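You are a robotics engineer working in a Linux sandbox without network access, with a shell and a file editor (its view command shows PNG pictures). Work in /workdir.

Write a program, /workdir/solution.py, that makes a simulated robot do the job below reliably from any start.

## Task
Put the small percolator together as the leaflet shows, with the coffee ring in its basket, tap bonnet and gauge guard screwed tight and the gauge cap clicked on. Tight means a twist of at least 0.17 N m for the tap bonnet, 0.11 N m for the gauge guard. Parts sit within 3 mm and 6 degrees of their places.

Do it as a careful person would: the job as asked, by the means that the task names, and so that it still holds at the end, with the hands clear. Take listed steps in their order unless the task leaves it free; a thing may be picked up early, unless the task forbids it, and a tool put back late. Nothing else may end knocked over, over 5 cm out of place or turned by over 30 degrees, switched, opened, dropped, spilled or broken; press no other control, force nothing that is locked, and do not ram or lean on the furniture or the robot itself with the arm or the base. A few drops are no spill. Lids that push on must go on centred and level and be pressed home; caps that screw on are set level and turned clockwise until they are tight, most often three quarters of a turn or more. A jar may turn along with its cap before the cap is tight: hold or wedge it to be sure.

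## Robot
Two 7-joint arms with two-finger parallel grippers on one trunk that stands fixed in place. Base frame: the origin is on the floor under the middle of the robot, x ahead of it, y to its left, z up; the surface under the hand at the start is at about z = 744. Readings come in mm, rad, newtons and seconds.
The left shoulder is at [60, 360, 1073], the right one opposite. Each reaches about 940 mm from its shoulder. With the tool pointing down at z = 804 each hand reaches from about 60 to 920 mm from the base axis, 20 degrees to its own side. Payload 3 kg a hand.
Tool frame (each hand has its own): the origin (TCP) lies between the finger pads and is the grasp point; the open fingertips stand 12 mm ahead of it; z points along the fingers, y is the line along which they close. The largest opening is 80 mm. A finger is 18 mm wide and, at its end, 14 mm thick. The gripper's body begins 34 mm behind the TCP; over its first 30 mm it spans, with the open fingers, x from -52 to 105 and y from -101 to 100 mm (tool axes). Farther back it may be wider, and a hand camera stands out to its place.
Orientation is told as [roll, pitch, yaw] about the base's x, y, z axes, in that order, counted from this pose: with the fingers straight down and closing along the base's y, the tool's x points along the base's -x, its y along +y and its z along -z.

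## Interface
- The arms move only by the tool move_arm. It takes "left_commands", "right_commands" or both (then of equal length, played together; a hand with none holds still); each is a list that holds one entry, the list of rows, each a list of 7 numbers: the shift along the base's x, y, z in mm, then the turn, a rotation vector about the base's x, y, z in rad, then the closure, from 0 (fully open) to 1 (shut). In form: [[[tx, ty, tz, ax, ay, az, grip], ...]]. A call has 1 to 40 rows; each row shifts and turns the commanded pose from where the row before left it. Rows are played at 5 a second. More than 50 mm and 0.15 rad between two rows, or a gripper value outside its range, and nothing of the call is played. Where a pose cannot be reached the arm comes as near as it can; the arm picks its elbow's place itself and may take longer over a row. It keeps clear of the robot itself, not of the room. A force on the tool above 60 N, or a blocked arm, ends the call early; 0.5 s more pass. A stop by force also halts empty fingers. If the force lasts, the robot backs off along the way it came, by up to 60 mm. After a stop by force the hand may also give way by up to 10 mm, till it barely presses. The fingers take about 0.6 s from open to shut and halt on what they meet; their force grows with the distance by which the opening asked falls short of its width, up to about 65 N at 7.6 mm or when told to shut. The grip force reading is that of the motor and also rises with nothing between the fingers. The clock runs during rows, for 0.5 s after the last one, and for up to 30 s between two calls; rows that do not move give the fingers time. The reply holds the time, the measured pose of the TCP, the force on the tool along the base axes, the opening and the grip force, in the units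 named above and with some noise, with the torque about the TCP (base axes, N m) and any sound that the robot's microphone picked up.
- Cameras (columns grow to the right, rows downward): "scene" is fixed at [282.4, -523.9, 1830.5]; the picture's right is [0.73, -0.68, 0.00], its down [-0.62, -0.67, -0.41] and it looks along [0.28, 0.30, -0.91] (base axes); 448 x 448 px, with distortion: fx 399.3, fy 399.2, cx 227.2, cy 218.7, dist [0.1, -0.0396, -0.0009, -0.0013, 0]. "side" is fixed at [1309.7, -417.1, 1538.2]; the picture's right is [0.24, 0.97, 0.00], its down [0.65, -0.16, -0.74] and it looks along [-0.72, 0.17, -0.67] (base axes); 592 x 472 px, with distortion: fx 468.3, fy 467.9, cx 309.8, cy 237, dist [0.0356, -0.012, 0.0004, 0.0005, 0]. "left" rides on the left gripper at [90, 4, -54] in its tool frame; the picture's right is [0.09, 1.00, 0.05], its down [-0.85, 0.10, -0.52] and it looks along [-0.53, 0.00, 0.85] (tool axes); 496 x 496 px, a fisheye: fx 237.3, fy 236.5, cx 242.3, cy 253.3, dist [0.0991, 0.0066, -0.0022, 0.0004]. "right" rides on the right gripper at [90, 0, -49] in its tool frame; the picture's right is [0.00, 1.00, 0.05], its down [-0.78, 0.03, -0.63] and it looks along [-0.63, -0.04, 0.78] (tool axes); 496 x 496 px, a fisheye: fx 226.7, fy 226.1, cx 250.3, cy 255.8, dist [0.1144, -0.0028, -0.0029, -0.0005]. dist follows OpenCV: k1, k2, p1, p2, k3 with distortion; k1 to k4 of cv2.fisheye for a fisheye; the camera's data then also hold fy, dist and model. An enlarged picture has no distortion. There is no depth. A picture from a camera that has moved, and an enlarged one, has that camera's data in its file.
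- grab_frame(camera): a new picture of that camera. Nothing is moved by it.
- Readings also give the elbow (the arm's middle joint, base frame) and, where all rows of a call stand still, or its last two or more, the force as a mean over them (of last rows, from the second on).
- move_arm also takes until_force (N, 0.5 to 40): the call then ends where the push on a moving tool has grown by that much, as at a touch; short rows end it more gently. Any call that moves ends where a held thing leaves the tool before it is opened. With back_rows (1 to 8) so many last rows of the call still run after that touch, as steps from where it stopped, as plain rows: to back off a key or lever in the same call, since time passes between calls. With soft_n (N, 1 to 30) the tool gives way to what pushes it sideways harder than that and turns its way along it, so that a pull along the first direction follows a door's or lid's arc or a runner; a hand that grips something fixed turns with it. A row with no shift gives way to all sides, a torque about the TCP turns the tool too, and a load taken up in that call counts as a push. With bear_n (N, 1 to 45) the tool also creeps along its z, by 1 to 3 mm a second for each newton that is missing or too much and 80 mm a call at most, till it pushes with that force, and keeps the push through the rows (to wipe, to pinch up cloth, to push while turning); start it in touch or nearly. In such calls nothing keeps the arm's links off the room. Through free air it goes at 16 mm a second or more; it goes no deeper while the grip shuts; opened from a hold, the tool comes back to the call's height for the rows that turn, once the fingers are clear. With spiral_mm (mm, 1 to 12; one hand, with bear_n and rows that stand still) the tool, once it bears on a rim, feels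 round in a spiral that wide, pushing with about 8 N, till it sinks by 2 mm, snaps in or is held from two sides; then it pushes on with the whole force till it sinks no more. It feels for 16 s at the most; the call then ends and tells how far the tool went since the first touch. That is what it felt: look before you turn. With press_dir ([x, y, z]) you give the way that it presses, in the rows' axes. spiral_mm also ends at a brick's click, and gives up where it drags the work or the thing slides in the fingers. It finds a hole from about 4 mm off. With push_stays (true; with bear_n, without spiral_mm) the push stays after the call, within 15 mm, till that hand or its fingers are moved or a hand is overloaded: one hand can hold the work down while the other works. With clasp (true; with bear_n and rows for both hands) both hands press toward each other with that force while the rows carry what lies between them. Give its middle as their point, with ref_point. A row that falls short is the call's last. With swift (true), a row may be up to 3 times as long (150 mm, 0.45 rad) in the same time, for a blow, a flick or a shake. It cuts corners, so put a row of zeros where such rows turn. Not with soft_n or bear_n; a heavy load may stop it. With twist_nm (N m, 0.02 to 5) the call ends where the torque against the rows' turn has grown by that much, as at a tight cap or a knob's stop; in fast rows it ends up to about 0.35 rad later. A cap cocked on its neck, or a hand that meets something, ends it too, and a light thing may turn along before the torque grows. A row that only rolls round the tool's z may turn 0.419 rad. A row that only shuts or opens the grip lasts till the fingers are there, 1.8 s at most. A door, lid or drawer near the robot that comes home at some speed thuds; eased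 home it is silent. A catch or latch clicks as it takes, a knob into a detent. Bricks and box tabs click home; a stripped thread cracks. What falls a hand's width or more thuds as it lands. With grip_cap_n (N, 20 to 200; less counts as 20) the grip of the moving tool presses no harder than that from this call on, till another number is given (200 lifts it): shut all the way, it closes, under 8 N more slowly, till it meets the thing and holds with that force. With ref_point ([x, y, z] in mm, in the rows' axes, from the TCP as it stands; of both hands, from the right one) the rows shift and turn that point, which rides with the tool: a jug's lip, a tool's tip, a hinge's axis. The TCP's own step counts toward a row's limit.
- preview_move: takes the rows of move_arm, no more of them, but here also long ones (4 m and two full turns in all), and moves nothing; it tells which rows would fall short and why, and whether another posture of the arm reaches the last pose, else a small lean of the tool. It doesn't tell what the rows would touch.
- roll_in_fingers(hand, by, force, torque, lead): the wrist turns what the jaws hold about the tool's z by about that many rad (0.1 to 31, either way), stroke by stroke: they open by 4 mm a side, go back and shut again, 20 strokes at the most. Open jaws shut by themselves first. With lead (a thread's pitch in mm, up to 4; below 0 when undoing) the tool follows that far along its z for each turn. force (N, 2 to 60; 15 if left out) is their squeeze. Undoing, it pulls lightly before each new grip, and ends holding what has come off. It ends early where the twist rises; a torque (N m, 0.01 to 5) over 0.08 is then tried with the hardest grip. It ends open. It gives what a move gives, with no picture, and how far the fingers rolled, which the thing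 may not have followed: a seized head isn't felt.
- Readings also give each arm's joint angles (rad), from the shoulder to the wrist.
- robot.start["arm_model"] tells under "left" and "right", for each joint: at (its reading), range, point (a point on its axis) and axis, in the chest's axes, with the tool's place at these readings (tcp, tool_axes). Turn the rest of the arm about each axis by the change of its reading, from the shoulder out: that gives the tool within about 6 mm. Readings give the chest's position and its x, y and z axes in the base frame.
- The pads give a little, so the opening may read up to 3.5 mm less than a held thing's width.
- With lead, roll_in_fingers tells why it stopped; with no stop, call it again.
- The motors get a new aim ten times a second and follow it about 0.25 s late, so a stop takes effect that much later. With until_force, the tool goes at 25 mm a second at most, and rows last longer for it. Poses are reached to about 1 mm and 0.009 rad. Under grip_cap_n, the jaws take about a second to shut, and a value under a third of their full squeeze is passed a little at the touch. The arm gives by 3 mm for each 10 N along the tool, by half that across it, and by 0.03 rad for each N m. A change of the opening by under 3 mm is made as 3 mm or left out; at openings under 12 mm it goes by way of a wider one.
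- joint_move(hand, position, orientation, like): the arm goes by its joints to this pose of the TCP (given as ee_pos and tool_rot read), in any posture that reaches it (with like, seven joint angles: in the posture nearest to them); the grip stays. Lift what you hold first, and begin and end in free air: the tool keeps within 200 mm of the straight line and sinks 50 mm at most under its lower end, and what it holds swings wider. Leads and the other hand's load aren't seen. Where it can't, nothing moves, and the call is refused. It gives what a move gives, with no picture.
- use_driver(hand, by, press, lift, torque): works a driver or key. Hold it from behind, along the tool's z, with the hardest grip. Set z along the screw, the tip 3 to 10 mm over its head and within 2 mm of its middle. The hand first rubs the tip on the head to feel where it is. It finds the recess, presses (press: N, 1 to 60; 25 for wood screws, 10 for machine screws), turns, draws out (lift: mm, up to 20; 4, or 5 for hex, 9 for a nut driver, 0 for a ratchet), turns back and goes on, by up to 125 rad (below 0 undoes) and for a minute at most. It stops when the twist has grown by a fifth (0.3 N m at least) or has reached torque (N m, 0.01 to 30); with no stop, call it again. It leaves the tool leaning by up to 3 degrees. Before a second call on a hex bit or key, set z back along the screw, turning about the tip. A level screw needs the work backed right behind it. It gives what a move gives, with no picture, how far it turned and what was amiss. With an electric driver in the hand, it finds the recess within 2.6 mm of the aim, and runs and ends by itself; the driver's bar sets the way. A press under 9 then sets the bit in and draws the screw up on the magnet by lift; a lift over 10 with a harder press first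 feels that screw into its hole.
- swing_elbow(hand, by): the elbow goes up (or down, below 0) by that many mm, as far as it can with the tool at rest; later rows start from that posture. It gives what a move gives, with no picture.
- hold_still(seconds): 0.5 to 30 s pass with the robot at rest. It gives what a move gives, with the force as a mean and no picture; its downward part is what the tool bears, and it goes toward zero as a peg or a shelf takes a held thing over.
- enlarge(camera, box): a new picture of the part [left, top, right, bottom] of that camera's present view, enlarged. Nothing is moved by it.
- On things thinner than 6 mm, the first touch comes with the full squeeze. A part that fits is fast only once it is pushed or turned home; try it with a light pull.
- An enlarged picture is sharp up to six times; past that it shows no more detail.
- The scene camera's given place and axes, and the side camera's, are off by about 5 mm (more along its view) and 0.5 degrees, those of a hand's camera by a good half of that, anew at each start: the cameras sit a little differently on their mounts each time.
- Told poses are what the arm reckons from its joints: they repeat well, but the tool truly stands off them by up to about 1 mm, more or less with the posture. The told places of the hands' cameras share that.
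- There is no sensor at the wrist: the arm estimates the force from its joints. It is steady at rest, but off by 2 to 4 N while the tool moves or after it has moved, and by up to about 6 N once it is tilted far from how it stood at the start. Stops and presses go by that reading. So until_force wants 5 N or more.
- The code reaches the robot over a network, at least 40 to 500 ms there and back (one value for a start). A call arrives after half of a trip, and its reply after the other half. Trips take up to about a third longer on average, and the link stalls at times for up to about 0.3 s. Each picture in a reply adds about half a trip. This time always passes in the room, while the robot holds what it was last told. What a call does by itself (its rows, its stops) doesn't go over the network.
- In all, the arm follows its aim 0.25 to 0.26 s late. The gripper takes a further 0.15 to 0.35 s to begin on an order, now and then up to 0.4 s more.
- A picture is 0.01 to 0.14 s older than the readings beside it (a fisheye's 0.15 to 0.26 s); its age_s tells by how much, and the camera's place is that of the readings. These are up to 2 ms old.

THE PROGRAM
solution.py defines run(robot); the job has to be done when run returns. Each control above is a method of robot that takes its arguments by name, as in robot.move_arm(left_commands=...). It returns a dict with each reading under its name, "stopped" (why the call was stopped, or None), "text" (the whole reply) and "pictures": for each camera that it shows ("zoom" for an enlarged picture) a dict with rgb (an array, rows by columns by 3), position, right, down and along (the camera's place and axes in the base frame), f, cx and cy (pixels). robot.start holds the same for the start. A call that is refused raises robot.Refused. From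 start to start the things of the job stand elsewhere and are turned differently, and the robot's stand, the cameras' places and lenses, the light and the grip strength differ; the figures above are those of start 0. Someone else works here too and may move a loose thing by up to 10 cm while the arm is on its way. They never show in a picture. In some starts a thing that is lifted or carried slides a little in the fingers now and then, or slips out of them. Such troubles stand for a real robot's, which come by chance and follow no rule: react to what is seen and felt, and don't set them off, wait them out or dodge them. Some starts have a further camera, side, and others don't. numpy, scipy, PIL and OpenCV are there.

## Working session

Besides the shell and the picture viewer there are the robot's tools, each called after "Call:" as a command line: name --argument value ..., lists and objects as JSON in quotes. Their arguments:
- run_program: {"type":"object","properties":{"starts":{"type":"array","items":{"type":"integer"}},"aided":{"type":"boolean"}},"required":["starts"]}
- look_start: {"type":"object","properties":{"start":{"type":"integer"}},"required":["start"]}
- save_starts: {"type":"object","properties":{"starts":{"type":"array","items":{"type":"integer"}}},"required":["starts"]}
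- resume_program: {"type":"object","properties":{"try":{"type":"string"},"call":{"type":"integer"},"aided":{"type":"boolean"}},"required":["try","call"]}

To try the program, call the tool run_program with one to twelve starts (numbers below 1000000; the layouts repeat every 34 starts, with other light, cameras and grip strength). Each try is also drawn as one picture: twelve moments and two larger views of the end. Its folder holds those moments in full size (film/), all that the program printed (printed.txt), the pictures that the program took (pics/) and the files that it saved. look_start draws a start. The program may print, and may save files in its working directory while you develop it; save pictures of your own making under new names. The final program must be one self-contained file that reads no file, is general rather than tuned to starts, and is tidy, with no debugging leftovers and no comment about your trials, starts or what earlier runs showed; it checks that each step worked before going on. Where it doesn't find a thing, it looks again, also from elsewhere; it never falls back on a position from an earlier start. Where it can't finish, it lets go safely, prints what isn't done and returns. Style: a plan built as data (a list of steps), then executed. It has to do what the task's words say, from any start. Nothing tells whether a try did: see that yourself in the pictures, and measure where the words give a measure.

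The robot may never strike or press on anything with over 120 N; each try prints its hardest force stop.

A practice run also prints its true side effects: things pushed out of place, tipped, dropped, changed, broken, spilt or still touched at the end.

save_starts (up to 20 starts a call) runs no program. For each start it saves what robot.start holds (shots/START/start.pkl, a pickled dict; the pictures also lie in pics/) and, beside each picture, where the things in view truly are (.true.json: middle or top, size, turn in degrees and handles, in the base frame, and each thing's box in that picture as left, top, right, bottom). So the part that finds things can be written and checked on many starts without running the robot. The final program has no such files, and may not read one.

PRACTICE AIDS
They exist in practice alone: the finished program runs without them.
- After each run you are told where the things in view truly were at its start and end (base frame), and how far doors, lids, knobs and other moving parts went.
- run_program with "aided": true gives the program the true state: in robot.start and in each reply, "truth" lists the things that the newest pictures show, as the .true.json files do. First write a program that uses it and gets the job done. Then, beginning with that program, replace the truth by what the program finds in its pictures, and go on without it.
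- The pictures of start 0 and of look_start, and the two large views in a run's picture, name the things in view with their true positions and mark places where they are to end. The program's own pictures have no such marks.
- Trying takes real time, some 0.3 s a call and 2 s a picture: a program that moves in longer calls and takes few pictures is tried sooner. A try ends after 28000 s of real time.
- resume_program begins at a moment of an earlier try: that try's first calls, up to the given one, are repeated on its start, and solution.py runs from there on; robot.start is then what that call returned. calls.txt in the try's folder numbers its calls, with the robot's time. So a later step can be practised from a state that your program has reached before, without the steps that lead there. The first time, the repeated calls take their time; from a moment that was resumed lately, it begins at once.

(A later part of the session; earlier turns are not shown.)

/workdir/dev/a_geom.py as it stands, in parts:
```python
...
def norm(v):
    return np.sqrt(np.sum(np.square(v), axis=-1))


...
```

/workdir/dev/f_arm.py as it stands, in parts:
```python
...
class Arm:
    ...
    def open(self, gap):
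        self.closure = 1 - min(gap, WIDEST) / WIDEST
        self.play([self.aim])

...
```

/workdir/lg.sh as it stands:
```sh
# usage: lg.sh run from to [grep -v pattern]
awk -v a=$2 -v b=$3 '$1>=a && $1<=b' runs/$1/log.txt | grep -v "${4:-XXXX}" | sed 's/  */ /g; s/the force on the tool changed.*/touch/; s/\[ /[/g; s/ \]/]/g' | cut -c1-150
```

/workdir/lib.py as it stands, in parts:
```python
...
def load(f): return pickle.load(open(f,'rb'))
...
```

```bash
cd /workdir && for s in 43 49 38 41 59 44 46; do echo "== $s"; awk '/STEP fit coffee ring/{f=1} /STEP fit spreader/{f=0} f' runs/023_start$s/log.txt | grep "plan\|shut\|lowered\|TRUE\|heard\|TROUBLE" | sed 's/  */ /g' | cut -c1-140 | head -9; done; cat dbg.py | head -60
```

```text
== 43
 119 180 plan right direct [0. 0. 0.] [ 0. 0. -0.] 6.57
 126 188 plan right direct [0. 0. 0.] [ 0. 0. -0.] 3.34
 129 196 shut gap 35.1 miss [-0.52 -0.22 0.25]
 138 210 lowered to 207.06 floor 206.81 off [-0.29 -0.3 ] F [ 0.3 -1.5 -1.1]
 139 210 TRUE [ 1.3 -0.05 206. ] tilt 1 yaw -28.0 pot [ 719.25 -348.67 734. ] -73.0
 143 213 TRUE [ 2.7 -5.71 151. ] tilt 0 yaw -12.0 pot [ 719.25 -348.67 734. ] -73.0
 146 216 TRUE [ 2.7 -5.71 151. ] tilt 0 yaw -12.0 pot [ 719.25 -348.67 734. ] -73.0
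 146 216 TROUBLE neither hand can bring the coffee ring to its place
 146 216 TROUBLE neither hand can bring the coffee ring to its place
== 49
 108 161 plan right direct [150. 0. -8.] [150. -0. -8.] 7.8
 117 182 plan right direct [150. 0. -8.] [150. 0. -8.] 4.37
 120 190 shut gap 35.0 miss [-0.21 -0.11 0.87]
 129 204 lowered to 206.03 floor 206.18 off [0.12 0.07] F [-0.1 0.5 -0.7]
 130 204 TRUE [ -0.36 -0.02 207. ] tilt 1 yaw 148.0 pot [787.65 27.89 738. ] -76.0
 134 208 TRUE [ -3.27 -3.42 238. ] tilt 1 yaw 147.0 pot [787.65 27.89 738. ] -76.0
 137 210 TRUE [ -3.03 -2.45 283. ] tilt 1 yaw 147.0 pot [787.65 27.89 738. ] -76.0
 140 220 > move_arm None heard: thud
 142 220 plan right direct [75. 0. 8.] [75. 0. 8.] 7.37
== 38
 109 139 plan right direct [-75. 0. 0.] [-75. 0. -0.] 6.79
 117 148 plan right direct [-75. 0. 0.] [-75. 0. -0.] 3.68
 120 155 shut gap 35.1 miss [-0.11 -0.34 -0.43]
 129 166 lowered to 208.28 floor 208.49 off [ 0.05 -0.65] F [0.4 0.2 0.8]
 130 166 TRUE [ 0.2 0. 208. ] tilt 1 yaw -168.0 pot [ 746.1 -118.83 749. ] -32.0
 134 168 TRUE [ -1.29 6.15 152. ] tilt 0 yaw 180.0 pot [ 746.1 -118.83 749. ] -32.0
 137 170 TRUE [ -1.29 6.15 152. ] tilt 0 yaw 180.0 pot [ 746.1 -118.83 749. ] -32.0
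 137 170 TROUBLE neither hand can bring the coffee ring to its place
 137 170 TROUBLE neither hand can bring the coffee ring to its place
== 41
 137 236 plan right direct [105. 0. 0.] [105. 0. -0.] 6.82
 144 244 plan right direct [105. 0. 0.] [105. 0. -0.] 4.68
 147 252 shut gap 35.0 miss [-0.05 -0.05 1.06]
 153 258 TROUBLE the pot is not where it was
 161 274 plan right direct [15. 0. 0.] [15. 0. 0.] 3.68
 168 280 plan right direct [15. 0. 0.] [15. 0. 0.] 3.71
 171 288 shut gap 35.0 miss [-0.35 0.26 0.37]
 180 301 lowered to 208.65 floor 208.01 off [-0.16 0.07] F [-0.4 -0.8 0.8]
 181 301 TRUE [ 1.69 1.14 208. ] tilt 1 yaw -139.0 pot [ 744.93 -344.18 744. ] -61.0
== 59
 123 208 plan right direct [120. 0. 0.] [120. 0. -0.] 6.89
 130 220 plan right direct [120. 0. 0.] [120. 0. -0.] 3.56
 133 227 shut gap 34.0 miss [-0.3 0.25 0.3 ]
 142 240 lowered to 207.71 floor 207.55 off [-0.5 0.29] F [-0.3 -4.1 0.4]
 143 240 TRUE [ 2.7 -0.66 207. ] tilt 1 yaw 46.0 pot [ 770.15 -268.24 734. ] -37.0
 147 242 TRUE [ 2.7 -0.66 152. ] tilt 0 yaw 46.0 pot [ 770.15 -268.24 734. ] -37.0
== 44
 162 228 plan right direct [135. 0. 0.] [135. 0. -0.] 6.88
 168 235 plan right direct [135. 0. 0.] [135. 0. -0.] 3.77
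 171 242 shut gap 34.2 miss [ 0.31 -0.32 0.83]
 180 254 lowered to 208.83 floor 208.22 off [ 0.08 -0.03] F [-3.2 0.1 0.6]
 181 254 TRUE [ 0.89 1.7 208. ] tilt 1 yaw -167.0 pot [ 731.15 -182.46 748. ] -99.0
 185 257 TRUE [ 2.71 3. 152. ] tilt 0 yaw -167.0 pot [ 731.15 -182.46 748. ] -99.0
 188 258 TRUE [ 2.71 3. 152. ] tilt 0 yaw -167.0 pot [ 731.15 -182.46 748. ] -99.0
 188 258 TROUBLE neither hand can bring the coffee ring to its place
 188 258 TROUBLE neither hand can bring the coffee ring to its place
== 46
 139 191 plan right direct [-30. 0. 0.] [-30. 0. -0.] 6.83
 149 210 plan right direct [-30. 0. 0.] [-30. 0. -0.] 3.56
 152 217 shut gap 35.3 miss [0.07 0.55 1.05]
 161 230 lowered to 208.26 floor 208.6 off [ 0.47 -0.18] F [ 1.2 -2.4 -1.1]
 162 230 TRUE [ 1.63 0. 208. ] tilt 1 yaw -83.0 pot [ 725.15 -103.85 733. ] -45.0
 166 234 TRUE [ 1.63 0. 152. ] tilt 0 yaw -83.0 pot [ 725.15 -103.85 733. ] -45.0
from lib import *
def P(f): return None if f is None else Pose(*f)
class Run:
    def __init__(s,d):
        s.d=d if d.startswith('runs') else glob.glob(f'runs/{d}')[0]
        s.views,s.fits=load(s.d+'/debug.pkl')
        num=lambda g:int(os.path.basename(g).split('_')[0])
        s.files=sorted([g for g in glob.glob(s.d+'/pics/*.png') if num(g)],key=num)
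    def view(s,i,extra=()):
        meta,mount,gap,tool,tr,n=s.views[i]
        f=s.files[n-1]
        v=View({**meta,'rgb':cv2.imread(f)[:,:,::-1].copy()},P(mount),[(hand_shape(gap),P(tool))]+[(SHAPES[a],P(b)) for a,b in extra])
        v.tool,v.gap,v.truth=P(tool),gap,world_of(tr) if tr else {}
        return v
    def fitting(s,k):
        tag,name,(guess,vs,doubt,things,about,reach),pose,match=s.fits[k]
        return Fitting(SHAPES[name],P(guess),[s.view(i,e) for i,e in vs],doubt,[(SHAPES[a],P(b)) for a,b in things],P(about)),reach,P(pose)
    def pic(s,k,crop=25,pose=None,which=-1,bare=False):
        F,reach,p=s.fitting(k); v=F.views[which]
        im=draw(v,[] if bare else [(F.shape,pose or p)],1,F.things,crop).copy()
        cv2.putText(im,f'#{k} {s.fits[k][0]} {s.fits[k][4]:.2f}',(3,14),0,.5,(0,255,255),1); return im
if __name__=='__main__':
    ims=[]; crop=int(os.environ.get('CROP',40)); size=int(os.environ.get('SIZE',330))
    for a in sys.argv[1:]:
        d,ks=a.split(':'); r=Run(d)
        ims+=[r.pic(int(k.rstrip('b')),crop,bare=k.endswith('b')) for k in ks.split(',')]
    mont(ims,'v/dbg.png',min(len(ims),int(os.environ.get('COLS',4))),(size,size))
```

```bash
cd /workdir && ls v | tail -50; ls runs | tail -30; df -h . | tail -1
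```

```text
a.png
a.txt
b.txt
dbg.png
m.png
m2.png
o0
o0.txt
o1
o1.txt
t13.txt
t15.txt
015_start6
015_start8
016_start13
016_start2
016_start20
016_start8
017_start37
017_start42
017_start47
017_start54
018_start42
018_start47
019_start37
019_start42
019_start47
019_start54
020_start37
020_start43
020_start49
020_start54
021_start54
022_start43
023_start38
023_start39
023_start41
023_start43
023_start44
023_start46
023_start49
023_start59
/dev/vda        252G  4.1G   78G   5% /
```

```bash
cd /workdir && export OMP_NUM_THREADS=1 OPENBLAS_NUM_THREADS=1; sh lg.sh 023_start59 123 147; sh lg.sh 023_start43 126 143; grep -h -A12 '"coffee filter ring"' shots/0/pics/000_scene.true.json | tr -d ' \n' | cut -c1-400
```

```text
 123 208 pot percolator m 0.55 s 0.47 d [0.2 0.2 1.7] lean 0.0 err [0.3 -1.1 1.] #77
 123 208 inspect basket m 0.67 s 0.88 d [-0.4 -0. -0.6] lean 0.1 err [-0.1 -0.1 0.3] #78
 123 208 off [0.28 -0.31 -0.64] 0.09
 123 208 TRUE [1.3 -0.46 149.5] tilt 0 yaw 9.0 pot [770.15 -268.24 734.] -37.0
 123 208 STEP fit coffee ring
 123 208 plan right direct [120. 0. 0.] [120. 0. -0.] 6.89
 124 211 travel right [584.64 -499.34 918.4] [120. 0. 0.]
 126 218 refine lid tray m 0.95 s 0.70 d [1.1 -0.8 -0.1] lean 0.0 err [0.9 -0.8 -1.5] #79
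 126 218 suspect gauge cap m 0.44 s 1.00 d [-1.1 -0.1 -0.3] lean 0.0 err [-1.7 -0.2 -0.9] #80
 127 218 examine gauge cap m 0.94 s 1.00 d [-0.2 -0.5 0.6] lean 0.0 err [-0.8 -0.7 -0.] #81
 127 218 travel right [584.64 -499.34 813.4] [120. 0. 0.]
 129 220 refine lid tray m 0.93 s 0.37 d [-1.6 2.3 0.2] lean 0.0 err [-0.7 1.5 -1.2] #82
 130 220 refine coffee ring m 0.82 s 1.00 d [0.1 -0. 1.3] lean 0.0 err [-0.2 0.4 0.1] #83
 130 220 plan right direct [120. 0. 0.] [120. 0. -0.] 3.56
 132 224 at coffee ring m 0.65 s 1.00 d [-0.2 0.2 0.5] lean 0.0 err [0.2 0.2 0.6] #84
 133 227 shut gap 34.0 miss [-0.3 0.25 0.3]
 134 227 held coffee ring m 0.66 s 0.80 d [-0.1 2.2 0.1] lean 0.9 err [0.3 0.5 0.7] #85
 135 229 travel right [712.12 -232.5 1013.38] [120. 0. -1.]
 137 233 held coffee ring m 0.58 s 0.82 d [-0.1 0. -0.1] lean 0.4 err [0.9 -0. 0.2] #86
 139 233 pot percolator m 0.48 s 0.50 d [-0.1 0.2 -0.5] lean 0.0 err [-0.4 1.3 0.5] #87
 139 233 travel right [742.23 -284.88 971.02] [120. 0. -1.]
 141 236 held coffee ring m 0.72 s 0.81 d [0.2 -0.1 0.1] lean 0.5 err [0.6 0.2 0.9] #88
 141 236 pot percolator m 0.57 s 0.52 d [0.8 0.2 -0.1] lean 0.0 err [0.3 1.5 0.4] #89
 141 236 onto basket m 0.71 s 0.98 d [-1. -0.4 0.3] lean 0.1 err [-0.5 0.2 0.1] #90
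 142 240 lowered to 207.71 floor 207.55 off [-0.5 0.29] F [-0.3 -4.1 0.4]
 143 240 held coffee ring m 0.69 s 0.80 d [-0. 0.1 0.] lean 0.1 err [0.4 -0.4 1.2] #91
 143 240 TRUE [2.7 -0.66 207.] tilt 1 yaw 46.0 pot [770.15 -268.24 734.] -37.0
 147 242 pot percolator m 0.65 s 0.79 d [-0.9 -0.4 0.2] lean 0.0 err [-0.5 1.2 0.7] #92
 147 242 inspect coffee ring m 0.77 s 0.89 d [-1.1 -0.5 -1.6] lean 0.5 err [0.3 0.2 -1.] #93
 147 242 off [1.05 -0.59 -1.64] 0.48
 147 242 TRUE [2.7 -0.66 152.] tilt 0 yaw 46.0 pot [770.15 -268.24 734.] -37.0
 147 242 STEP fit spreader plate
 147 242 plan right direct [30. 0. 0.] [30. 0. -0.] 3.72
 147 242 travel right [659.01 12.62 918.4] [30. 0. 0.]
 126 188 refine coffee ring m 0.80 s 1.00 d [0.6 -0.1 2.3] lean 0.0 err [0.2 0.1 -0.] #84
 126 188 plan right direct [0. 0. 0.] [0. 0. -0.] 3.34
 128 194 at coffee ring m 0.68 s 1.00 d [-0.3 0. 0.5] lean 0.0 err [-0. 0.2 0.5] #85
 129 196 shut gap 35.1 miss [-0.52 -0.22 0.25]
 130 196 held coffee ring m 0.76 s 0.80 d [1. 1.2 -0.4] lean 0.9 err [1. -0.3 0.5] #86
 131 198 travel right [777.97 -316.92 1013.16] [-0. 0. -1.]
 133 203 held coffee ring m 0.70 s 0.81 d [0.1 -0. -0.2] lean 0.5 err [0.9 -0.5 1.2] #87
 135 203 pot percolator m 0.64 s 0.37 d [0.1 -0.7 -1.8] lean 0.0 err [-1.1 -1.2 -1.8] #88
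 135 203 travel right [717.55 -317.57 969.59] [-0. 0. -1.]
 137 206 held coffee ring m 0.74 s 0.80 d [0. -0. 0.1] lean 0.4 err [1.2 -0.6 0.6] #89
 137 206 pot percolator m 0.53 s 0.39 d [0.6 0.6 1.3] lean 0.0 err [-0.4 -0.6 -0.5] #90
 137 206 onto basket m 0.71 s 0.97 d [-0.4 -0.2 0.5] lean 0.2 err [0.6 -0.2 0.8] #91
 138 210 lowered to 207.06 floor 206.81 off [-0.29 -0.3] F [0.3 -1.5 -1.1]
 139 210 held coffee ring m 0.80 s 0.81 d [0.1 0. -0.] lean 0.4 err [0.4 -0.5 0.7] #92
 139 210 TRUE [1.3 -0.05 206.] tilt 1 yaw -28.0 pot [719.25 -348.67 734.] -73.0
 143 213 pot percolator m 0.62 s 0.74 d [-0.2 -0.1 0.4] lean 0.0 err [-0.6 -0.6 -0.1] #93
 143 213 inspect coffee ring m 0.58 s 0.74 d [-2.8 5.2 -1.1] lean 0.4 err [0.8 -0.1 -0.1] #94
 143 213 off [1.13 -5.81 -1.05] 0.42
 143 213 TRUE [2.7 -5.71 151.] tilt 0 yaw -12.0 pot [719.25 -348.67 734.] -73.0
{"time_s":0.0,"things":[{"name":"pumpstem","centre":[707.0,-54.0,823.0],"size":[38.0,38.0,150.0],"yaw":0.0,"tilt":0,"foot_top_z":[748.0,898.0],"box":[218,144,230,175]},{"name":"stemspring","centre":[697.0,-12.0,756.0],"size":[19.0,19.0,16.0],"yaw":19.0,"tilt":0,"foot_top_z":[748.0,764.0],"box":[210,162,215,169]},{"name":"coffeebasket","centre":[740.0,83.0,772.0],"size":[132.0,132.0,49.0],"yaw":133
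```

```bash
cd /workdir && export OMP_NUM_THREADS=1 OPENBLAS_NUM_THREADS=1; COLS=3 SIZE=440 CROP=12 python3 dbg.py 023_start59:83b,84b,91b 023_start43:84b,85b,92b; python3 - <<'E'
import json
for s in (0,1,2):
    t=json.load(open(f'/workdir/shots/{s}/pics/000_scene.true.json'))
    print([x for x in t['things'] if 'ring' in x['name'] and 'coffee' in x['name']])
E
```

```text
[{'name': 'coffee filter ring', 'centre': [478.0, -462.0, 757.0], 'size': [100.0, 100.0, 18.0], 'yaw': 56.0, 'tilt': 0, 'foot_top_z': [748.0, 766.0], 'box': [244, 303, 285, 344]}]
[{'name': 'coffee filter ring', 'centre': [512.0, -327.0, 748.0], 'size': [100.0, 100.0, 18.0], 'yaw': -25.0, 'tilt': 0, 'foot_top_z': [739.0, 757.0], 'box': [373, 259, 425, 285]}]
[{'name': 'coffee filter ring', 'centre': [657.0, -127.0, 748.0], 'size': [100.0, 100.0, 18.0], 'yaw': -145.0, 'tilt': 0, 'foot_top_z': [739.0, 757.0], 'box': [301, 285, 335, 316]}]
```

View /workdir/v/dbg.png

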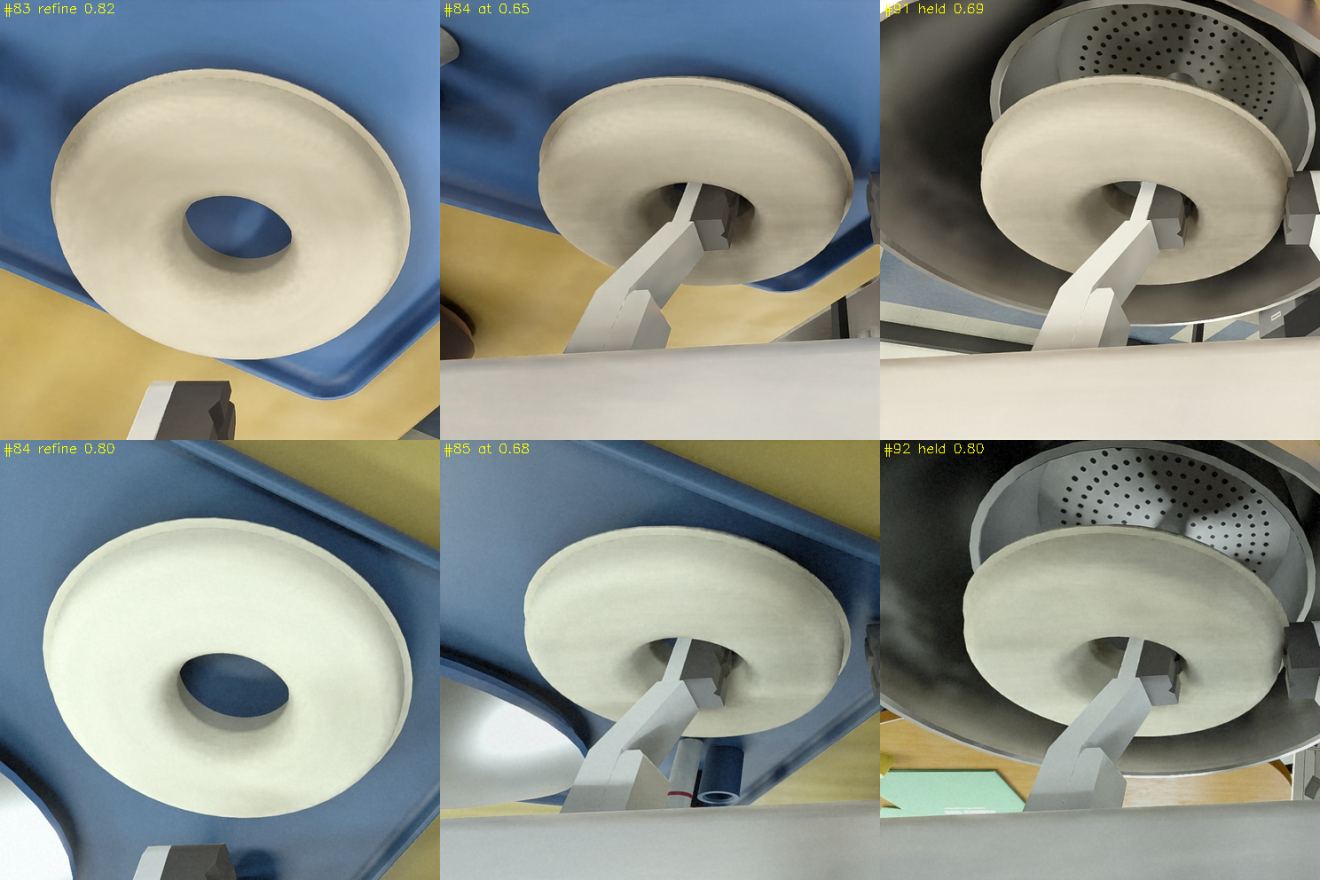

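```bash
cd /workdir && cat > solution.py <<'E'
def run(robot):
    def ring():
        r = robot.grab_frame(camera="right")
        return [(t["centre"], t["yaw"], t["tilt"]) for t in r["truth"] if t["name"] == "coffee filter ring"], round(r.get("time", 0), 1)
    gap = robot.start["right_finger_gap"]
    print(gap, ring())
    r = robot.move_arm(right_commands=[[[0, 0, 0, 0, 0, 0, 1 - (gap + 3.1) / 80]]])
    print(r["right_finger_gap"], r["right_grasp_force"], ring())
    for s in (1, 2, 4, 8, 16):
        r = robot.hold_still(seconds=s)
        now = ring()
        print(s, now)
        if now[0][0][0][2] < 925: break
E
```

```text
(no output)
```

Call:
resume_program --try "023_start43" --call 138 --aided true

```text
start 43: the program ran to its end; ended at 214 s after 5 calls; force stops 0; side effects: none; picture: runs/024_start43/film.png
truly, at the start (base frame, mm): pump stem middle [731.0, -142.0, 813.0], turned -84.0 degrees; stem spring middle [673.0, -162.0, 746.0], turned -134.0 degrees; coffee basket middle [698.0, -7.0, 762.0], turned 90.0 degrees; coffee filter ring middle [507.0, -521.0, 747.0], turned -29.0 degrees; spreader plate middle [590.0, -106.0, 746.0], turned 1.0 degrees; percolator lid middle [563.0, -682.0, 761.0], turned 36.0 degrees; tap seat cup middle [714.0, -93.0, 757.0], turned 5.0 degrees; tap spring middle [745.0, -106.0, 745.0], turned 47.0 degrees; sight tube middle [605.0, -552.0, 801.0], turned -123.0 degrees; tap bonnet middle [568.0, 66.0, 754.0], turned 86.0 degrees; gauge guard middle [656.0, -565.0, 800.0], turned 162.0 degrees; gauge cap middle [410.0, -647.0, 750.0], turned 82.0 degrees; basket tray middle [652.0, -47.0, 740.0], turned -97.0 degrees; small percolator middle [692.0, -357.0, 846.0], turned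 -73.0 degrees
truly, at the end (base frame, mm): pump stem middle [718.0, -349.0, 871.0], turned -85.0 degrees; stem spring middle [718.0, -349.0, 874.0], turned -131.0 degrees; coffee basket middle [718.0, -349.0, 907.0], turned 89.0 degrees; coffee filter ring middle [714.0, -343.0, 894.0], turned -15.0 degrees; spreader plate middle [590.0, -106.0, 746.0], turned 1.0 degrees; percolator lid middle [563.0, -682.0, 761.0], turned 36.0 degrees; tap seat cup middle [714.0, -93.0, 757.0], turned 5.0 degrees; tap spring middle [745.0, -106.0, 745.0], turned 47.0 degrees; sight tube middle [605.0, -552.0, 801.0], turned -123.0 degrees; tap bonnet middle [568.0, 66.0, 754.0], turned 86.0 degrees; gauge guard middle [656.0, -565.0, 800.0], turned 162.0 degrees; gauge cap middle [410.0, -647.0, 750.0], turned 82.0 degrees; small percolator middle [692.0, -357.0, 846.0], turned -73.0 degrees; basket tray middle [652.0, -47.0, 740.0], turned -97.0 degrees; lid tray middle [546.0, -608.0, 746.0], turned -120.0 degrees; percolator leaflet middle [1044.0, -85.0, 866.0], turned -115.0 degrees
35.1 ([([718.0, -349.0, 949.0], -28.0, 1)], 0)
38.0 0.1 ([([714.0, -343.0, 894.0], -15.0, 0)], 0)
1 ([([714.0, -343.0, 894.0], -15.0, 0)], 0)
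```

Call:
resume_program --try "023_start49" --call 129 --aided true

```text
start 49: the program ran to its end; ended at 243 s after 13 calls; force stops 0; side effects: pc stem is still touched; pc pack is still touched; picture: runs/025_start49/film.png
truly, at the start (base frame, mm): pump stem middle [752.0, 236.0, 817.0], turned 164.0 degrees; stem spring middle [683.0, 225.0, 750.0], turned -146.0 degrees; coffee basket middle [732.0, 366.0, 767.0], turned 178.0 degrees; coffee filter ring middle [663.0, -207.0, 751.0], turned 148.0 degrees; spreader plate middle [600.0, 266.0, 750.0], turned 76.0 degrees; percolator lid middle [768.0, -322.0, 766.0], turned 48.0 degrees; tap seat cup middle [634.0, 409.0, 761.0], turned 164.0 degrees; tap spring middle [605.0, 395.0, 749.0], turned -158.0 degrees; sight tube middle [759.0, -167.0, 806.0], turned 27.0 degrees; tap bonnet middle [549.0, 403.0, 760.0], turned -51.0 degrees; gauge guard middle [829.0, -160.0, 805.0], turned -38.0 degrees; gauge cap middle [622.0, -292.0, 754.0], turned -16.0 degrees; basket tray middle [664.0, 323.0, 744.0], turned -91.0 degrees; small percolator middle [760.0, 21.0, 851.0], turned -76.0 degrees; lid tray middle [739.0, -269.0, 750.0], turned -84.0 degrees
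truly, at the end (base frame, mm): pump stem middle [787.0, 28.0, 875.0], turned 165.0 degrees; stem spring middle [786.0, 28.0, 879.0], turned 141.0 degrees; coffee basket middle [786.0, 28.0, 912.0], turned 177.0 degrees; coffee filter ring middle [788.0, 28.0, 953.0], turned 147.0 degrees; spreader plate middle [600.0, 266.0, 750.0], turned 76.0 degrees; percolator lid middle [768.0, -322.0, 766.0], turned 48.0 degrees; tap seat cup middle [634.0, 409.0, 761.0], turned 164.0 degrees; tap spring middle [605.0, 395.0, 749.0], turned -158.0 degrees; sight tube middle [759.0, -167.0, 806.0], turned 27.0 degrees; tap bonnet middle [549.0, 403.0, 760.0], turned -50.0 degrees; gauge guard middle [829.0, -160.0, 805.0], turned -38.0 degrees; gauge cap middle [622.0, -292.0, 754.0], turned -16.0 degrees; small percolator middle [760.0, 21.0, 851.0], turned -76.0 degrees; lid tray middle [739.0, -269.0, 750.0], turned -84.0 degrees; basket tray middle [664.0, 323.0, 744.0], turned -91.0 degrees; percolator leaflet middle [1009.0, 354.0, 871.0], turned -70.0 degrees
34.7 ([([788.0, 28.0, 954.0], 148.0, 1)], 0)
39.8 0.1 ([([789.0, 30.0, 953.0], 148.0, 1)], 0)
1 ([([788.0, 28.0, 954.0], 148.0, 1)], 0)
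2 ([([788.0, 28.0, 953.0], 147.0, 1)], 0)
4 ([([788.0, 28.0, 953.0], 147.0, 2)], 0)
8 ([([788.0, 28.0, 953.0], 147.0, 2)], 0)
16 ([([788.0, 28.0, 953.0], 147.0, 3)], 0)
```

```bash
cd /workdir && cat > dev/e6.py <<'E'
import numpy as np
def run(robot):
    S = {"r": robot.start, "g": 1 - 48 / 80}
    def ring():
        r = robot.grab_frame(camera="right")
        t = [t for t in r["truth"] if t["name"] == "coffee filter ring"][0]
        return np.array(t["centre"]), t["yaw"]
    def mv(rows, **k):
        S["r"] = robot.move_arm(right_commands=[[[*map(float, r), S["g"]] for r in rows]], **k)
    def go(p, yaw, step=10):
        d = np.r_[p - np.array(S["r"]["right_ee_pos"]), 0, 0, (np.radians(yaw) - S["r"]["right_tool_rot"][2] + np.pi) % (2 * np.pi) - np.pi]
        n = int(max(np.linalg.norm(d[:3]) / step, abs(d[5]) / 0.14)) + 1
        mv([d / n] * n)
    def grip(gap, **k):
        S["g"] = 1 - gap / 80; mv([np.zeros(6)], **k); return S["r"]["right_finger_gap"]
    z0, yaw0 = robot.start["right_ee_pos"][2], np.degrees(robot.start["right_tool_rot"][2])
    for rel in range(-15, 15, 3):
        c, y = ring()
        yaw = yaw0 + (y - rel - yaw0 + 15) % 30 - 15
        a = np.radians(yaw); R = np.array([[np.cos(a), -np.sin(a), 0], [np.sin(a), np.cos(a), 0], [0, 0, 1]])
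        p = np.r_[c[:2], z0] + 31.5 * R[:, 1]
        grip(44)
        if rel > -15: go(p + (0, 0, 25), yaw)
        go(p, yaw); go(p, yaw)
        g = grip(0, grip_cap_n=25); c1, y1 = ring()
        grip(44); c2, y2 = ring()
        grip(0, grip_cap_n=25)
        go(p + (0, 0, 50), yaw); robot.hold_still(seconds=4); c3, y3 = ring()
        grip(44); c4, y4 = ring()
        print(rel, round((y1 - yaw + 15) % 30 - 15), "gap", g, "test", ((c2 - c1) @ R).round(), y2 - y1, "drop", ((c4 - c3) @ R).round(), y4 - y3)
        if c4[2] > c1[2] + 10:
            go(p - (0, 0, 3), yaw); go(p + (0, 0, 50), yaw); print("  freed?", ring()[0] - c1)
E
cp dev/e6.py solution.py; grep -n "" runs/023_start43/calls.txt | sed -n 127,131p | cut -c1-150
```

```text
127:127 193.7 s move_arm
128:128 194.2 s enlarge
129:129 196.4 s move_arm
130:130 196.8 s enlarge
131:131 198.5 s move_arm
```

Call:
resume_program --try "023_start43" --call 127 --aided true

```text
start 43: the program ran to its end; ended at 382 s after 149 calls; force stops 0; side effects: none; picture: runs/026_start43/film.png
truly, at the start (base frame, mm): pump stem middle [731.0, -142.0, 813.0], turned -84.0 degrees; stem spring middle [673.0, -162.0, 746.0], turned -134.0 degrees; coffee basket middle [698.0, -7.0, 762.0], turned 90.0 degrees; coffee filter ring middle [507.0, -521.0, 747.0], turned -29.0 degrees; spreader plate middle [590.0, -106.0, 746.0], turned 1.0 degrees; percolator lid middle [563.0, -682.0, 761.0], turned 36.0 degrees; tap seat cup middle [714.0, -93.0, 757.0], turned 5.0 degrees; tap spring middle [745.0, -106.0, 745.0], turned 47.0 degrees; sight tube middle [605.0, -552.0, 801.0], turned -123.0 degrees; tap bonnet middle [568.0, 66.0, 754.0], turned 86.0 degrees; gauge guard middle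 [656.0, -565.0, 800.0], turned 162.0 degrees; gauge cap middle [410.0, -647.0, 750.0], turned 82.0 degrees; basket tray middle [652.0, -47.0, 740.0], turned -97.0 degrees; small percolator middle [692.0, -357.0, 846.0], turned -73.0 degrees
truly, at the end (base frame, mm): pump stem middle [718.0, -349.0, 871.0], turned -85.0 degrees; stem spring middle [717.0, -349.0, 874.0], turned -131.0 degrees; coffee basket middle [718.0, -349.0, 907.0], turned 89.0 degrees; coffee filter ring middle [501.0, -521.0, 747.0], turned -40.0 degrees; spreader plate middle [590.0, -106.0, 746.0], turned 1.0 degrees; percolator lid middle [563.0, -682.0, 761.0], turned 36.0 degrees; tap seat cup middle [714.0, -93.0, 757.0], turned 5.0 degrees; tap spring middle [745.0, -106.0, 745.0], turned 47.0 degrees; sight tube middle [604.0, -552.0, 801.0], turned -123.0 degrees; tap bonnet middle [568.0, 66.0, 754.0], turned 86.0 degrees; gauge guard middle [656.0, -565.0, 800.0], turned 162.0 degrees; gauge cap middle [410.0, -647.0, 750.0], turned 82.0 degrees; lid tray middle [546.0, -608.0, 746.0], turned -120.0 degrees; small percolator middle [692.0, -357.0, 846.0], turned -73.0 degrees
-15 -15 gap 34.0 test [0. 0. 0.] 0.0 drop [  0.   0. -49.] 0.0
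-12 -13 gap 34.2 test [0. 0. 0.] 0.0 drop [  0.   0. -49.] 0.0
-9 -11 gap 34.6 test [0. 0. 0.] 0.0 drop [  1.   2. -50.] -2.0
-6 -7 gap 35.1 test [0. 0. 0.] 0.0 drop [  0.   0. -49.] 0.0
-3 -3 gap 35.1 test [ 0. -1.  0.] -1.0 drop [ -1.  -4. -49.] -6.0
0 -1 gap 35.3 test [0. 0. 0.] 0.0 drop [  1.   0. -49.] 0.0
3 4 gap 35.1 test [ 1. -1.  0.] 1.0 drop [  0.   0. -49.] 0.0
6 7 gap 35.1 test [0. 0. 0.] -1.0 drop [  0.   0. -50.] 0.0
9 9 gap 35.1 test [0. 0. 0.] 0.0 drop [  0.   0. -49.] 0.0
12 12 gap 34.4 test [0. 0. 0.] 0.0 drop [  0.   0. -49.] 0.0
```

```bash
cd /workdir && cat dev/d_hand.py | head -16; cat > dev/e6.py <<'E'
import numpy as np
from scipy.spatial.transform import Rotation as Rot
def run(robot):
    S = {"r": robot.start, "g": 1 - 48 / 80}
    def ring():
        r = robot.enlarge(camera="right", box=[100, 100, 400, 400])
        t = [t for t in r["truth"] if t["name"] == "coffee filter ring"][0]
        return np.array(t["centre"]), t["yaw"], t["tilt"]
    def mv(rows, **k):
        S["r"] = robot.move_arm(right_commands=[[[*map(float, r), S["g"]] for r in rows]], **k)
    A = {"p": np.array(robot.start["right_ee_pos"]), "R": Rot.from_euler("xyz", robot.start["right_tool_rot"])}
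    def go(ps, yaw, tilt, wait=0):
        rows = []; R = Rot.from_euler("ZY", [yaw, -tilt], degrees=True)
        for p in ps:
            d = np.r_[p - A["p"], (R * A["R"].inv()).as_rotvec()]; A.update(p=p, R=R)
            n = int(max(np.linalg.norm(d[:3]) / 10, np.linalg.norm(d[3:]) / 0.14)) + 1
            rows += [d / n] * n + [d * 0] * 2
        mv(rows + [np.zeros(6)] * wait)
    def grip(gap, **k):
        S["g"] = 1 - gap / 80; mv([np.zeros(6)], **k); return S["r"]["right_finger_gap"], S["r"]["right_grasp_force"]
    yaw0 = np.degrees(robot.start["right_tool_rot"][2])
    c, y, _ = ring(); top = c[2] + 9
    go([A["p"] + (0, 0, 30)], yaw0, -8)
    for depth, tilt, shut, force in VARIANTS:
        out = []
        for rel in RELS:
            yaw = yaw0 + (y - rel - yaw0 + 15) % 30 - 15
            R = Rot.from_euler("Z", yaw, degrees=True).as_matrix(); t = np.radians(tilt)
            p = np.r_[c[:2], top - depth + 12 * np.cos(t) + 9 * abs(np.sin(t))] + 31.5 * R[:, 1] - 7 * np.sin(t) * R[:, 0]
            go([p + (0, 0, 25), p], yaw, tilt)
            g = grip(shut, grip_cap_n=force)
            go([p + (0, 0, 50)], yaw, tilt, 20); c3, y3, t3 = ring()
            grip(44); c, y, _ = ring()
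            out.append("%d g%.1f/%.0f t%d %s %d" % ((y3 - yaw + 15) % 30 - 15, *g, t3, ((c - c3) @ R).round().astype(int), y - y3))
            if c[2] > top:
                go([p - (0, 0, 4), p + (0, 0, 50)], yaw, tilt); c, y, _ = ring(); out.append("freed %s" % (c[2] < top))
        print(depth, tilt, shut, force, "|", " | ".join(out))
E
cat dev/e6.py > solution.py; cat >> solution.py <<'E'
RELS = (-3, -1, 2, 5)
VARIANTS = [(13, 0, 0, 25), (13, -8, 0, 25), (13, 0, 0, 20), (7, 0, 0, 20), (13, 0, 36.5, 20), (9, -25, 0, 20)]
E
```

```text
@lru_cache
def hand_shape(gap):
    """The hand at this opening, with the edges of its fingers that its own camera sees."""
    a, z, t, g = 8.85, -5.0, 9.5, 3.8
    ends = np.array([
        ((a, 0, z), (a, t, z)), ((a, t, z), (a, t, 8)), ((a, 0, z), (a, 0, g - 2.2)), ((a, 14.4, z), (a, 14.4, 8)),
        ((a, 0, g - 2.2), (a, 1.6, g)), ((a, 1.6, g), (a, 0, g + 2.2)), ((a, 0, z), (2.2, 0, z)),
        ((2.2, 0, z), (0, 1.6, z)), ((0, 1.6, z), (-2.2, 0, z)), ((-2.2, 0, z), (-a, 0, z)),
        ((-a, 0, z), (-a, 8.4, z)), ((-a, 8.4, z), (a, 8.4, z)), ((8.55, 1, 10.4), (8.55, t, 10.4)),
        ((9.86, 25.7, -21), (9.86, 25.7, -31)), ((8.74, 15.26, z), (9.86, 25.7, -21)),
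        ((-a, 8.4, z), (-10.36, 18.1, -24))]) + vec(0, gap / 2, 0)
    pieces = [Block((-30, -110, -100), (22, 110, -33)), Lines(np.r_[ends, ends * (1, -1, 1)], 1.0)]
    for at in (ORIGIN, upright((0, 0, 0), pi)):
        pieces += [Block((-8.3, gap / 2 + 1.7, -4.9), (8.3, gap / 2 + 14.2, 10.2), at),
                   Block((-8.3, -4, 0), (8.3, 2.5, 38), at @ Pose(vec(0, gap / 2 + 12, -6), turn(vec(-2.62, 0, 0))))]
    return Shape(*pieces)
```

Call:
resume_program --try "023_start49" --call 118 --aided true

```text
start 49: the program ran to its end; ended at 537 s after 166 calls; force stops 0; side effects: none; picture: runs/027_start49/film.png
truly, at the start (base frame, mm): pump stem middle [752.0, 236.0, 817.0], turned 164.0 degrees; stem spring middle [683.0, 225.0, 750.0], turned -146.0 degrees; coffee basket middle [732.0, 366.0, 767.0], turned 178.0 degrees; coffee filter ring middle [663.0, -207.0, 751.0], turned 148.0 degrees; spreader plate middle [600.0, 266.0, 750.0], turned 76.0 degrees; percolator lid middle [768.0, -322.0, 766.0], turned 48.0 degrees; tap seat cup middle [634.0, 409.0, 761.0], turned 164.0 degrees; tap spring middle [605.0, 395.0, 749.0], turned -158.0 degrees; sight tube middle [759.0, -167.0, 806.0], turned 27.0 degrees; tap bonnet middle [549.0, 403.0, 760.0], turned -51.0 degrees; gauge guard middle [829.0, -160.0, 805.0], turned -38.0 degrees; gauge cap middle [622.0, -292.0, 754.0], turned -16.0 degrees; basket tray middle [664.0, 323.0, 744.0], turned -91.0 degrees; small percolator middle [760.0, 21.0, 851.0], turned -76.0 degrees; lid tray middle [739.0, -269.0, 750.0], turned -84.0 degrees
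truly, at the end (base frame, mm): pump stem middle [787.0, 29.0, 875.0], turned 165.0 degrees; stem spring middle [787.0, 28.0, 879.0], turned 141.0 degrees; coffee basket middle [787.0, 28.0, 912.0], turned 177.0 degrees; coffee filter ring middle [672.0, -190.0, 751.0], turned 124.0 degrees; spreader plate middle [600.0, 266.0, 750.0], turned 76.0 degrees; percolator lid middle [768.0, -321.0, 766.0], turned 48.0 degrees; tap seat cup middle [634.0, 409.0, 761.0], turned 164.0 degrees; tap spring middle [605.0, 395.0, 749.0], turned -158.0 degrees; sight tube middle [759.0, -165.0, 806.0], turned 27.0 degrees; tap bonnet middle [549.0, 403.0, 760.0], turned -50.0 degrees; gauge guard middle [829.0, -159.0, 805.0], turned -38.0 degrees; gauge cap middle [622.0, -290.0, 754.0], turned -17.0 degrees; lid tray middle [739.0, -268.0, 750.0], turned -84.0 degrees; small percolator middle [760.0, 21.0, 851.0], turned -76.0 degrees
13 0 0 25 | -5 g34.7/23 t0 [  3   3 -50] 1 | 0 g35.0/22 t0 [ 0 -4  0] 0 | freed False | -1 g34.7/23 t0 [-1 -4 -1] 0 | freed False | -2 g34.7/23 t0 [-1 -5  0] 1 | freed False
13 -8 0 25 | -5 g34.7/22 t0 [  1  -2 -50] -1 | -2 g35.0/22 t0 [-1 -4  0] 0 | freed False | -4 g34.7/23 t0 [ 0 -4  0] 1 | freed True | 5 g34.7/22 t0 [ -1   3 -50] 2
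13 0 0 20 | -2 g35.0/18 t0 [-1 -4 -1] 0 | freed False | -6 g35.0/19 t0 [  0   2 -50] 1 | 3 g35.0/19 t0 [ 0 -4 -1] -1 | freed True | 6 g35.0/19 t0 [  0   1 -50] -1
7 0 0 20 | -2 g33.1/17 t0 [  1   2 -50] -1 | -1 g33.4/17 t0 [ 0 -5  0] 1 | freed False | 0 g33.6/17 t0 [ 0 -5 -1] 0 | freed False | 2 g32.7/17 t5 [-1 -5 -1] 0 | freed False
13 0 36.5 20 | 4 g36.3/0 t5 [0 0 0] 0 | -2 g36.1/0 t5 [0 0 0] 0 | 1 g36.1/0 t5 [0 0 0] 0 | 5 g36.1/0 t5 [0 0 0] 0
9 -25 0 20 | -3 g34.3/19 t5 [  1   0 -50] -1 | 0 g33.8/18 t5 [  1   0 -50] -1 | 3 g32.9/18 t5 [  0   0 -49] 0 | 6 g32.4/17 t5 [-11   7 -54] -3
```

```bash
cd /workdir && cat dev/e6.py > solution.py; cat >> solution.py <<'E'
RELS = (15, -13, 12, -10)
VARIANTS = [(13, 0, 0, 25), (13, -8, 0, 25), (13, 0, 0, 20), (15, -15, 0, 20), (16, 0, 0, 20)]
E
```

```text
(no output)
```

Call:
resume_program --try "023_start49" --call 118 --aided true

```text
start 49: the program ran to its end; ended at 465 s after 122 calls; force stops 0; side effects: pc pot is still touched; picture: runs/028_start49/film.png
truly, at the start (base frame, mm): pump stem middle [752.0, 236.0, 817.0], turned 164.0 degrees; stem spring middle [683.0, 225.0, 750.0], turned -146.0 degrees; coffee basket middle [732.0, 366.0, 767.0], turned 178.0 degrees; coffee filter ring middle [663.0, -207.0, 751.0], turned 148.0 degrees; spreader plate middle [600.0, 266.0, 750.0], turned 76.0 degrees; percolator lid middle [768.0, -322.0, 766.0], turned 48.0 degrees; tap seat cup middle [634.0, 409.0, 761.0], turned 164.0 degrees; tap spring middle [605.0, 395.0, 749.0], turned -158.0 degrees; sight tube middle [759.0, -167.0, 806.0], turned 27.0 degrees; tap bonnet middle [549.0, 403.0, 760.0], turned -51.0 degrees; gauge guard middle [829.0, -160.0, 805.0], turned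 -38.0 degrees; gauge cap middle [622.0, -292.0, 754.0], turned -16.0 degrees; basket tray middle [664.0, 323.0, 744.0], turned -91.0 degrees; small percolator middle [760.0, 21.0, 851.0], turned -76.0 degrees; lid tray middle [739.0, -269.0, 750.0], turned -84.0 degrees
truly, at the end (base frame, mm): pump stem middle [794.0, 32.0, 875.0], turned 172.0 degrees; coffee basket middle [794.0, 33.0, 912.0], turned -175.0 degrees; coffee filter ring middle [763.0, -127.0, 751.0], turned 114.0 degrees; spreader plate middle [600.0, 266.0, 750.0], turned 76.0 degrees; percolator lid middle [814.0, -257.0, 766.0], turned 48.0 degrees; tap seat cup middle [634.0, 409.0, 761.0], turned 164.0 degrees; tap spring middle [605.0, 395.0, 749.0], turned -158.0 degrees; sight tube middle [833.0, -101.0, 806.0], turned 22.0 degrees; tap bonnet middle [549.0, 403.0, 760.0], turned -50.0 degrees; gauge guard middle [903.0, -101.0, 805.0], turned -45.0 degrees; gauge cap middle [706.0, -158.0, 754.0], turned -21.0 degrees; lid tray middle [804.0, -201.0, 750.0], turned -90.0 degrees; small percolator middle [769.0, 22.0, 851.0], turned -69.0 degrees
13 0 0 25 | -15 g33.8/22 t0 [ -2   2 -50] 0 | -13 g34.0/22 t0 [  2   2 -50] 0 | 13 g34.0/22 t0 [ -2   2 -50] 1 | -11 g34.3/21 t0 [  3  10 -50] 4
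13 -8 0 25 | -15 g33.8/25 t0 [  1   1 -51] 0 | -14 g33.8/22 t0 [  1   1 -48] -1 | 6 g34.5/23 t1 [ -4  -6 -48] -6 | -10 g0.0/30 t0 [0 0 0] 0
13 0 0 20 | 14 g0.0/11 t0 [0 0 0] 0 | -14 g0.0/25 t0 [0 0 0] 0 | 11 g0.0/12 t0 [0 0 0] 0 | -11 g0.0/36 t0 [0 0 0] 0
15 -15 0 20 | -15 g0.7/0 t0 [0 0 0] 0 | -13 g0.0/0 t0 [0 0 0] 0 | 12 g0.0/0 t0 [0 0 0] 0 | -10 g0.2/0 t0 [0 0 0] 0
16 0 0 20 | 13 g0.0/26 t0 [0 0 0] 0 | -13 g0.0/7 t0 [0 0 0] 0 | 12 g35.2/19 t2 [ -5   2 -41] 2 | -13 g34.3/18 t7 [  1   8 -47] -18
```

```bash
cd /workdir && python3 - <<'E'
s=open('dev/e6.py').read()
s=s.replace('for depth, tilt, shut, force in VARIANTS:','c0 = c\n    for depth, tilt, wide, force in VARIANTS:')
s=s.replace('g = grip(shut, grip_cap_n=force)','g = grip(0, grip_cap_n=force)\n            if g[0] < 20 or S["r"]["stopped"]: return print("lost", out)')
s=s.replace('go([p + (0, 0, 50)], yaw, tilt, 20); c3','p = p + (c0 - c) * (1, 1, 0); go([A["p"] + (0, 0, 50), p + (0, 0, 55)], yaw, tilt, 8); c3')
s=s.replace('grip(44); c, y, _ = ring()','grip(wide); c, y, _ = ring(); wide != 44 and grip(44)')
s=s.replace('print(depth, tilt, shut, force','print(depth, tilt, wide, force')
s=s.replace('out.append("freed %s" % (c[2] < top))','out.append("freed %s" % (c[2] < top))\n                if c[2] > top: return print("stuck", out)')
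open('dev/e6.py','w').write(s)
E
cat dev/e6.py > solution.py; cat >> solution.py <<'E'
RELS = (15, -13, 11, -8)
VARIANTS = [(13, 0, 44, 25), (13, 0, 58, 25), (13, 0, 58, 50), (16, 0, 58, 25), (8, 0, 58, 25), (13, -15, 58, 25)]
E
```

```text
(no output)
```

Call:
resume_program --try "023_start49" --call 118 --aided true

```text
start 49: the program ran to its end; ended at 485 s after 166 calls; force stops 0; side effects: none; picture: runs/029_start49/film.png
truly, at the start (base frame, mm): pump stem middle [752.0, 236.0, 817.0], turned 164.0 degrees; stem spring middle [683.0, 225.0, 750.0], turned -146.0 degrees; coffee basket middle [732.0, 366.0, 767.0], turned 178.0 degrees; coffee filter ring middle [663.0, -207.0, 751.0], turned 148.0 degrees; spreader plate middle [600.0, 266.0, 750.0], turned 76.0 degrees; percolator lid middle [768.0, -322.0, 766.0], turned 48.0 degrees; tap seat cup middle [634.0, 409.0, 761.0], turned 164.0 degrees; tap spring middle [605.0, 395.0, 749.0], turned -158.0 degrees; sight tube middle [759.0, -167.0, 806.0], turned 27.0 degrees; tap bonnet middle [549.0, 403.0, 760.0], turned -51.0 degrees; gauge guard middle [829.0, -160.0, 805.0], turned -38.0 degrees; gauge cap middle [622.0, -292.0, 754.0], turned -16.0 degrees; basket tray middle [664.0, 323.0, 744.0], turned -91.0 degrees; small percolator middle [760.0, 21.0, 851.0], turned -76.0 degrees; lid tray middle [739.0, -269.0, 750.0], turned -84.0 degrees
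truly, at the end (base frame, mm): pump stem middle [787.0, 29.0, 875.0], turned 165.0 degrees; coffee basket middle [787.0, 28.0, 912.0], turned 177.0 degrees; coffee filter ring middle [663.0, -209.0, 751.0], turned 153.0 degrees; spreader plate middle [600.0, 266.0, 750.0], turned 76.0 degrees; percolator lid middle [768.0, -323.0, 766.0], turned 48.0 degrees; tap seat cup middle [634.0, 409.0, 761.0], turned 164.0 degrees; tap spring middle [605.0, 395.0, 749.0], turned -158.0 degrees; sight tube middle [759.0, -167.0, 806.0], turned 27.0 degrees; tap bonnet middle [549.0, 403.0, 760.0], turned -50.0 degrees; gauge guard middle [829.0, -160.0, 805.0], turned -38.0 degrees; gauge cap middle [622.0, -292.0, 754.0], turned -16.0 degrees; lid tray middle [739.0, -269.0, 750.0], turned -84.0 degrees; small percolator middle [760.0, 21.0, 851.0], turned -76.0 degrees
13 0 44 25 | -15 g33.8/22 t0 [ -2   2 -55] 1 | -14 g34.0/22 t0 [  2   2 -54] 0 | 11 g34.3/21 t0 [ -1   1 -54] 0 | -8 g34.7/22 t0 [  1   1 -55] 1
13 0 58 25 | -15 g33.6/24 t0 [  0   2 -55] 0 | -13 g33.8/22 t0 [  2   1 -55] -1 | 11 g34.3/22 t0 [ -1   1 -55] 0 | -9 g34.7/22 t0 [  1   2 -55] 0
13 0 58 50 | -15 g33.4/50 t0 [ -1   2 -54] 0 | -13 g33.6/50 t0 [  2   1 -55] -1 | 13 g33.8/50 t0 [ -2   1 -55] 0 | -9 g34.3/50 t0 [  1   1 -55] 0
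16 0 58 25 | -15 g33.6/24 t0 [  0   1 -55] 1 | -14 g34.3/23 t0 [  3   2 -54] 0 | 12 g34.3/24 t0 [ -1   1 -55] 0 | -9 g34.7/22 t0 [  1   1 -55] 0
8 0 58 25 | -15 g33.4/21 t0 [  0   0 -54] 0 | -13 g33.8/24 t0 [  0   0 -55] 0 | 12 g34.3/22 t0 [  0   1 -55] -1 | -8 g34.7/22 t0 [  0   1 -55] 1
13 -15 58 25 | 14 g34.0/22 t0 [ -2   1 -55] 1 | -14 g34.3/22 t0 [  1   0 -55] 0 | 12 g34.5/22 t0 [  0   3 -54] 5 | -8 g35.0/25 t0 [  0   1 -55] 0
```

```bash
cd /workdir && cat dev/e6.py > solution.py; cat >> solution.py <<'E'
RELS = (15, -13, 10, -6)
VARIANTS = [(8, 0, 44, 25), (6, 0, 44, 25), (10, 0, 44, 25), (8, -8, 44, 25), (8, -15, 44, 25), (9, 15, 44, 25), (11, -22, 44, 25)]
E
```

```text
(no output)
```

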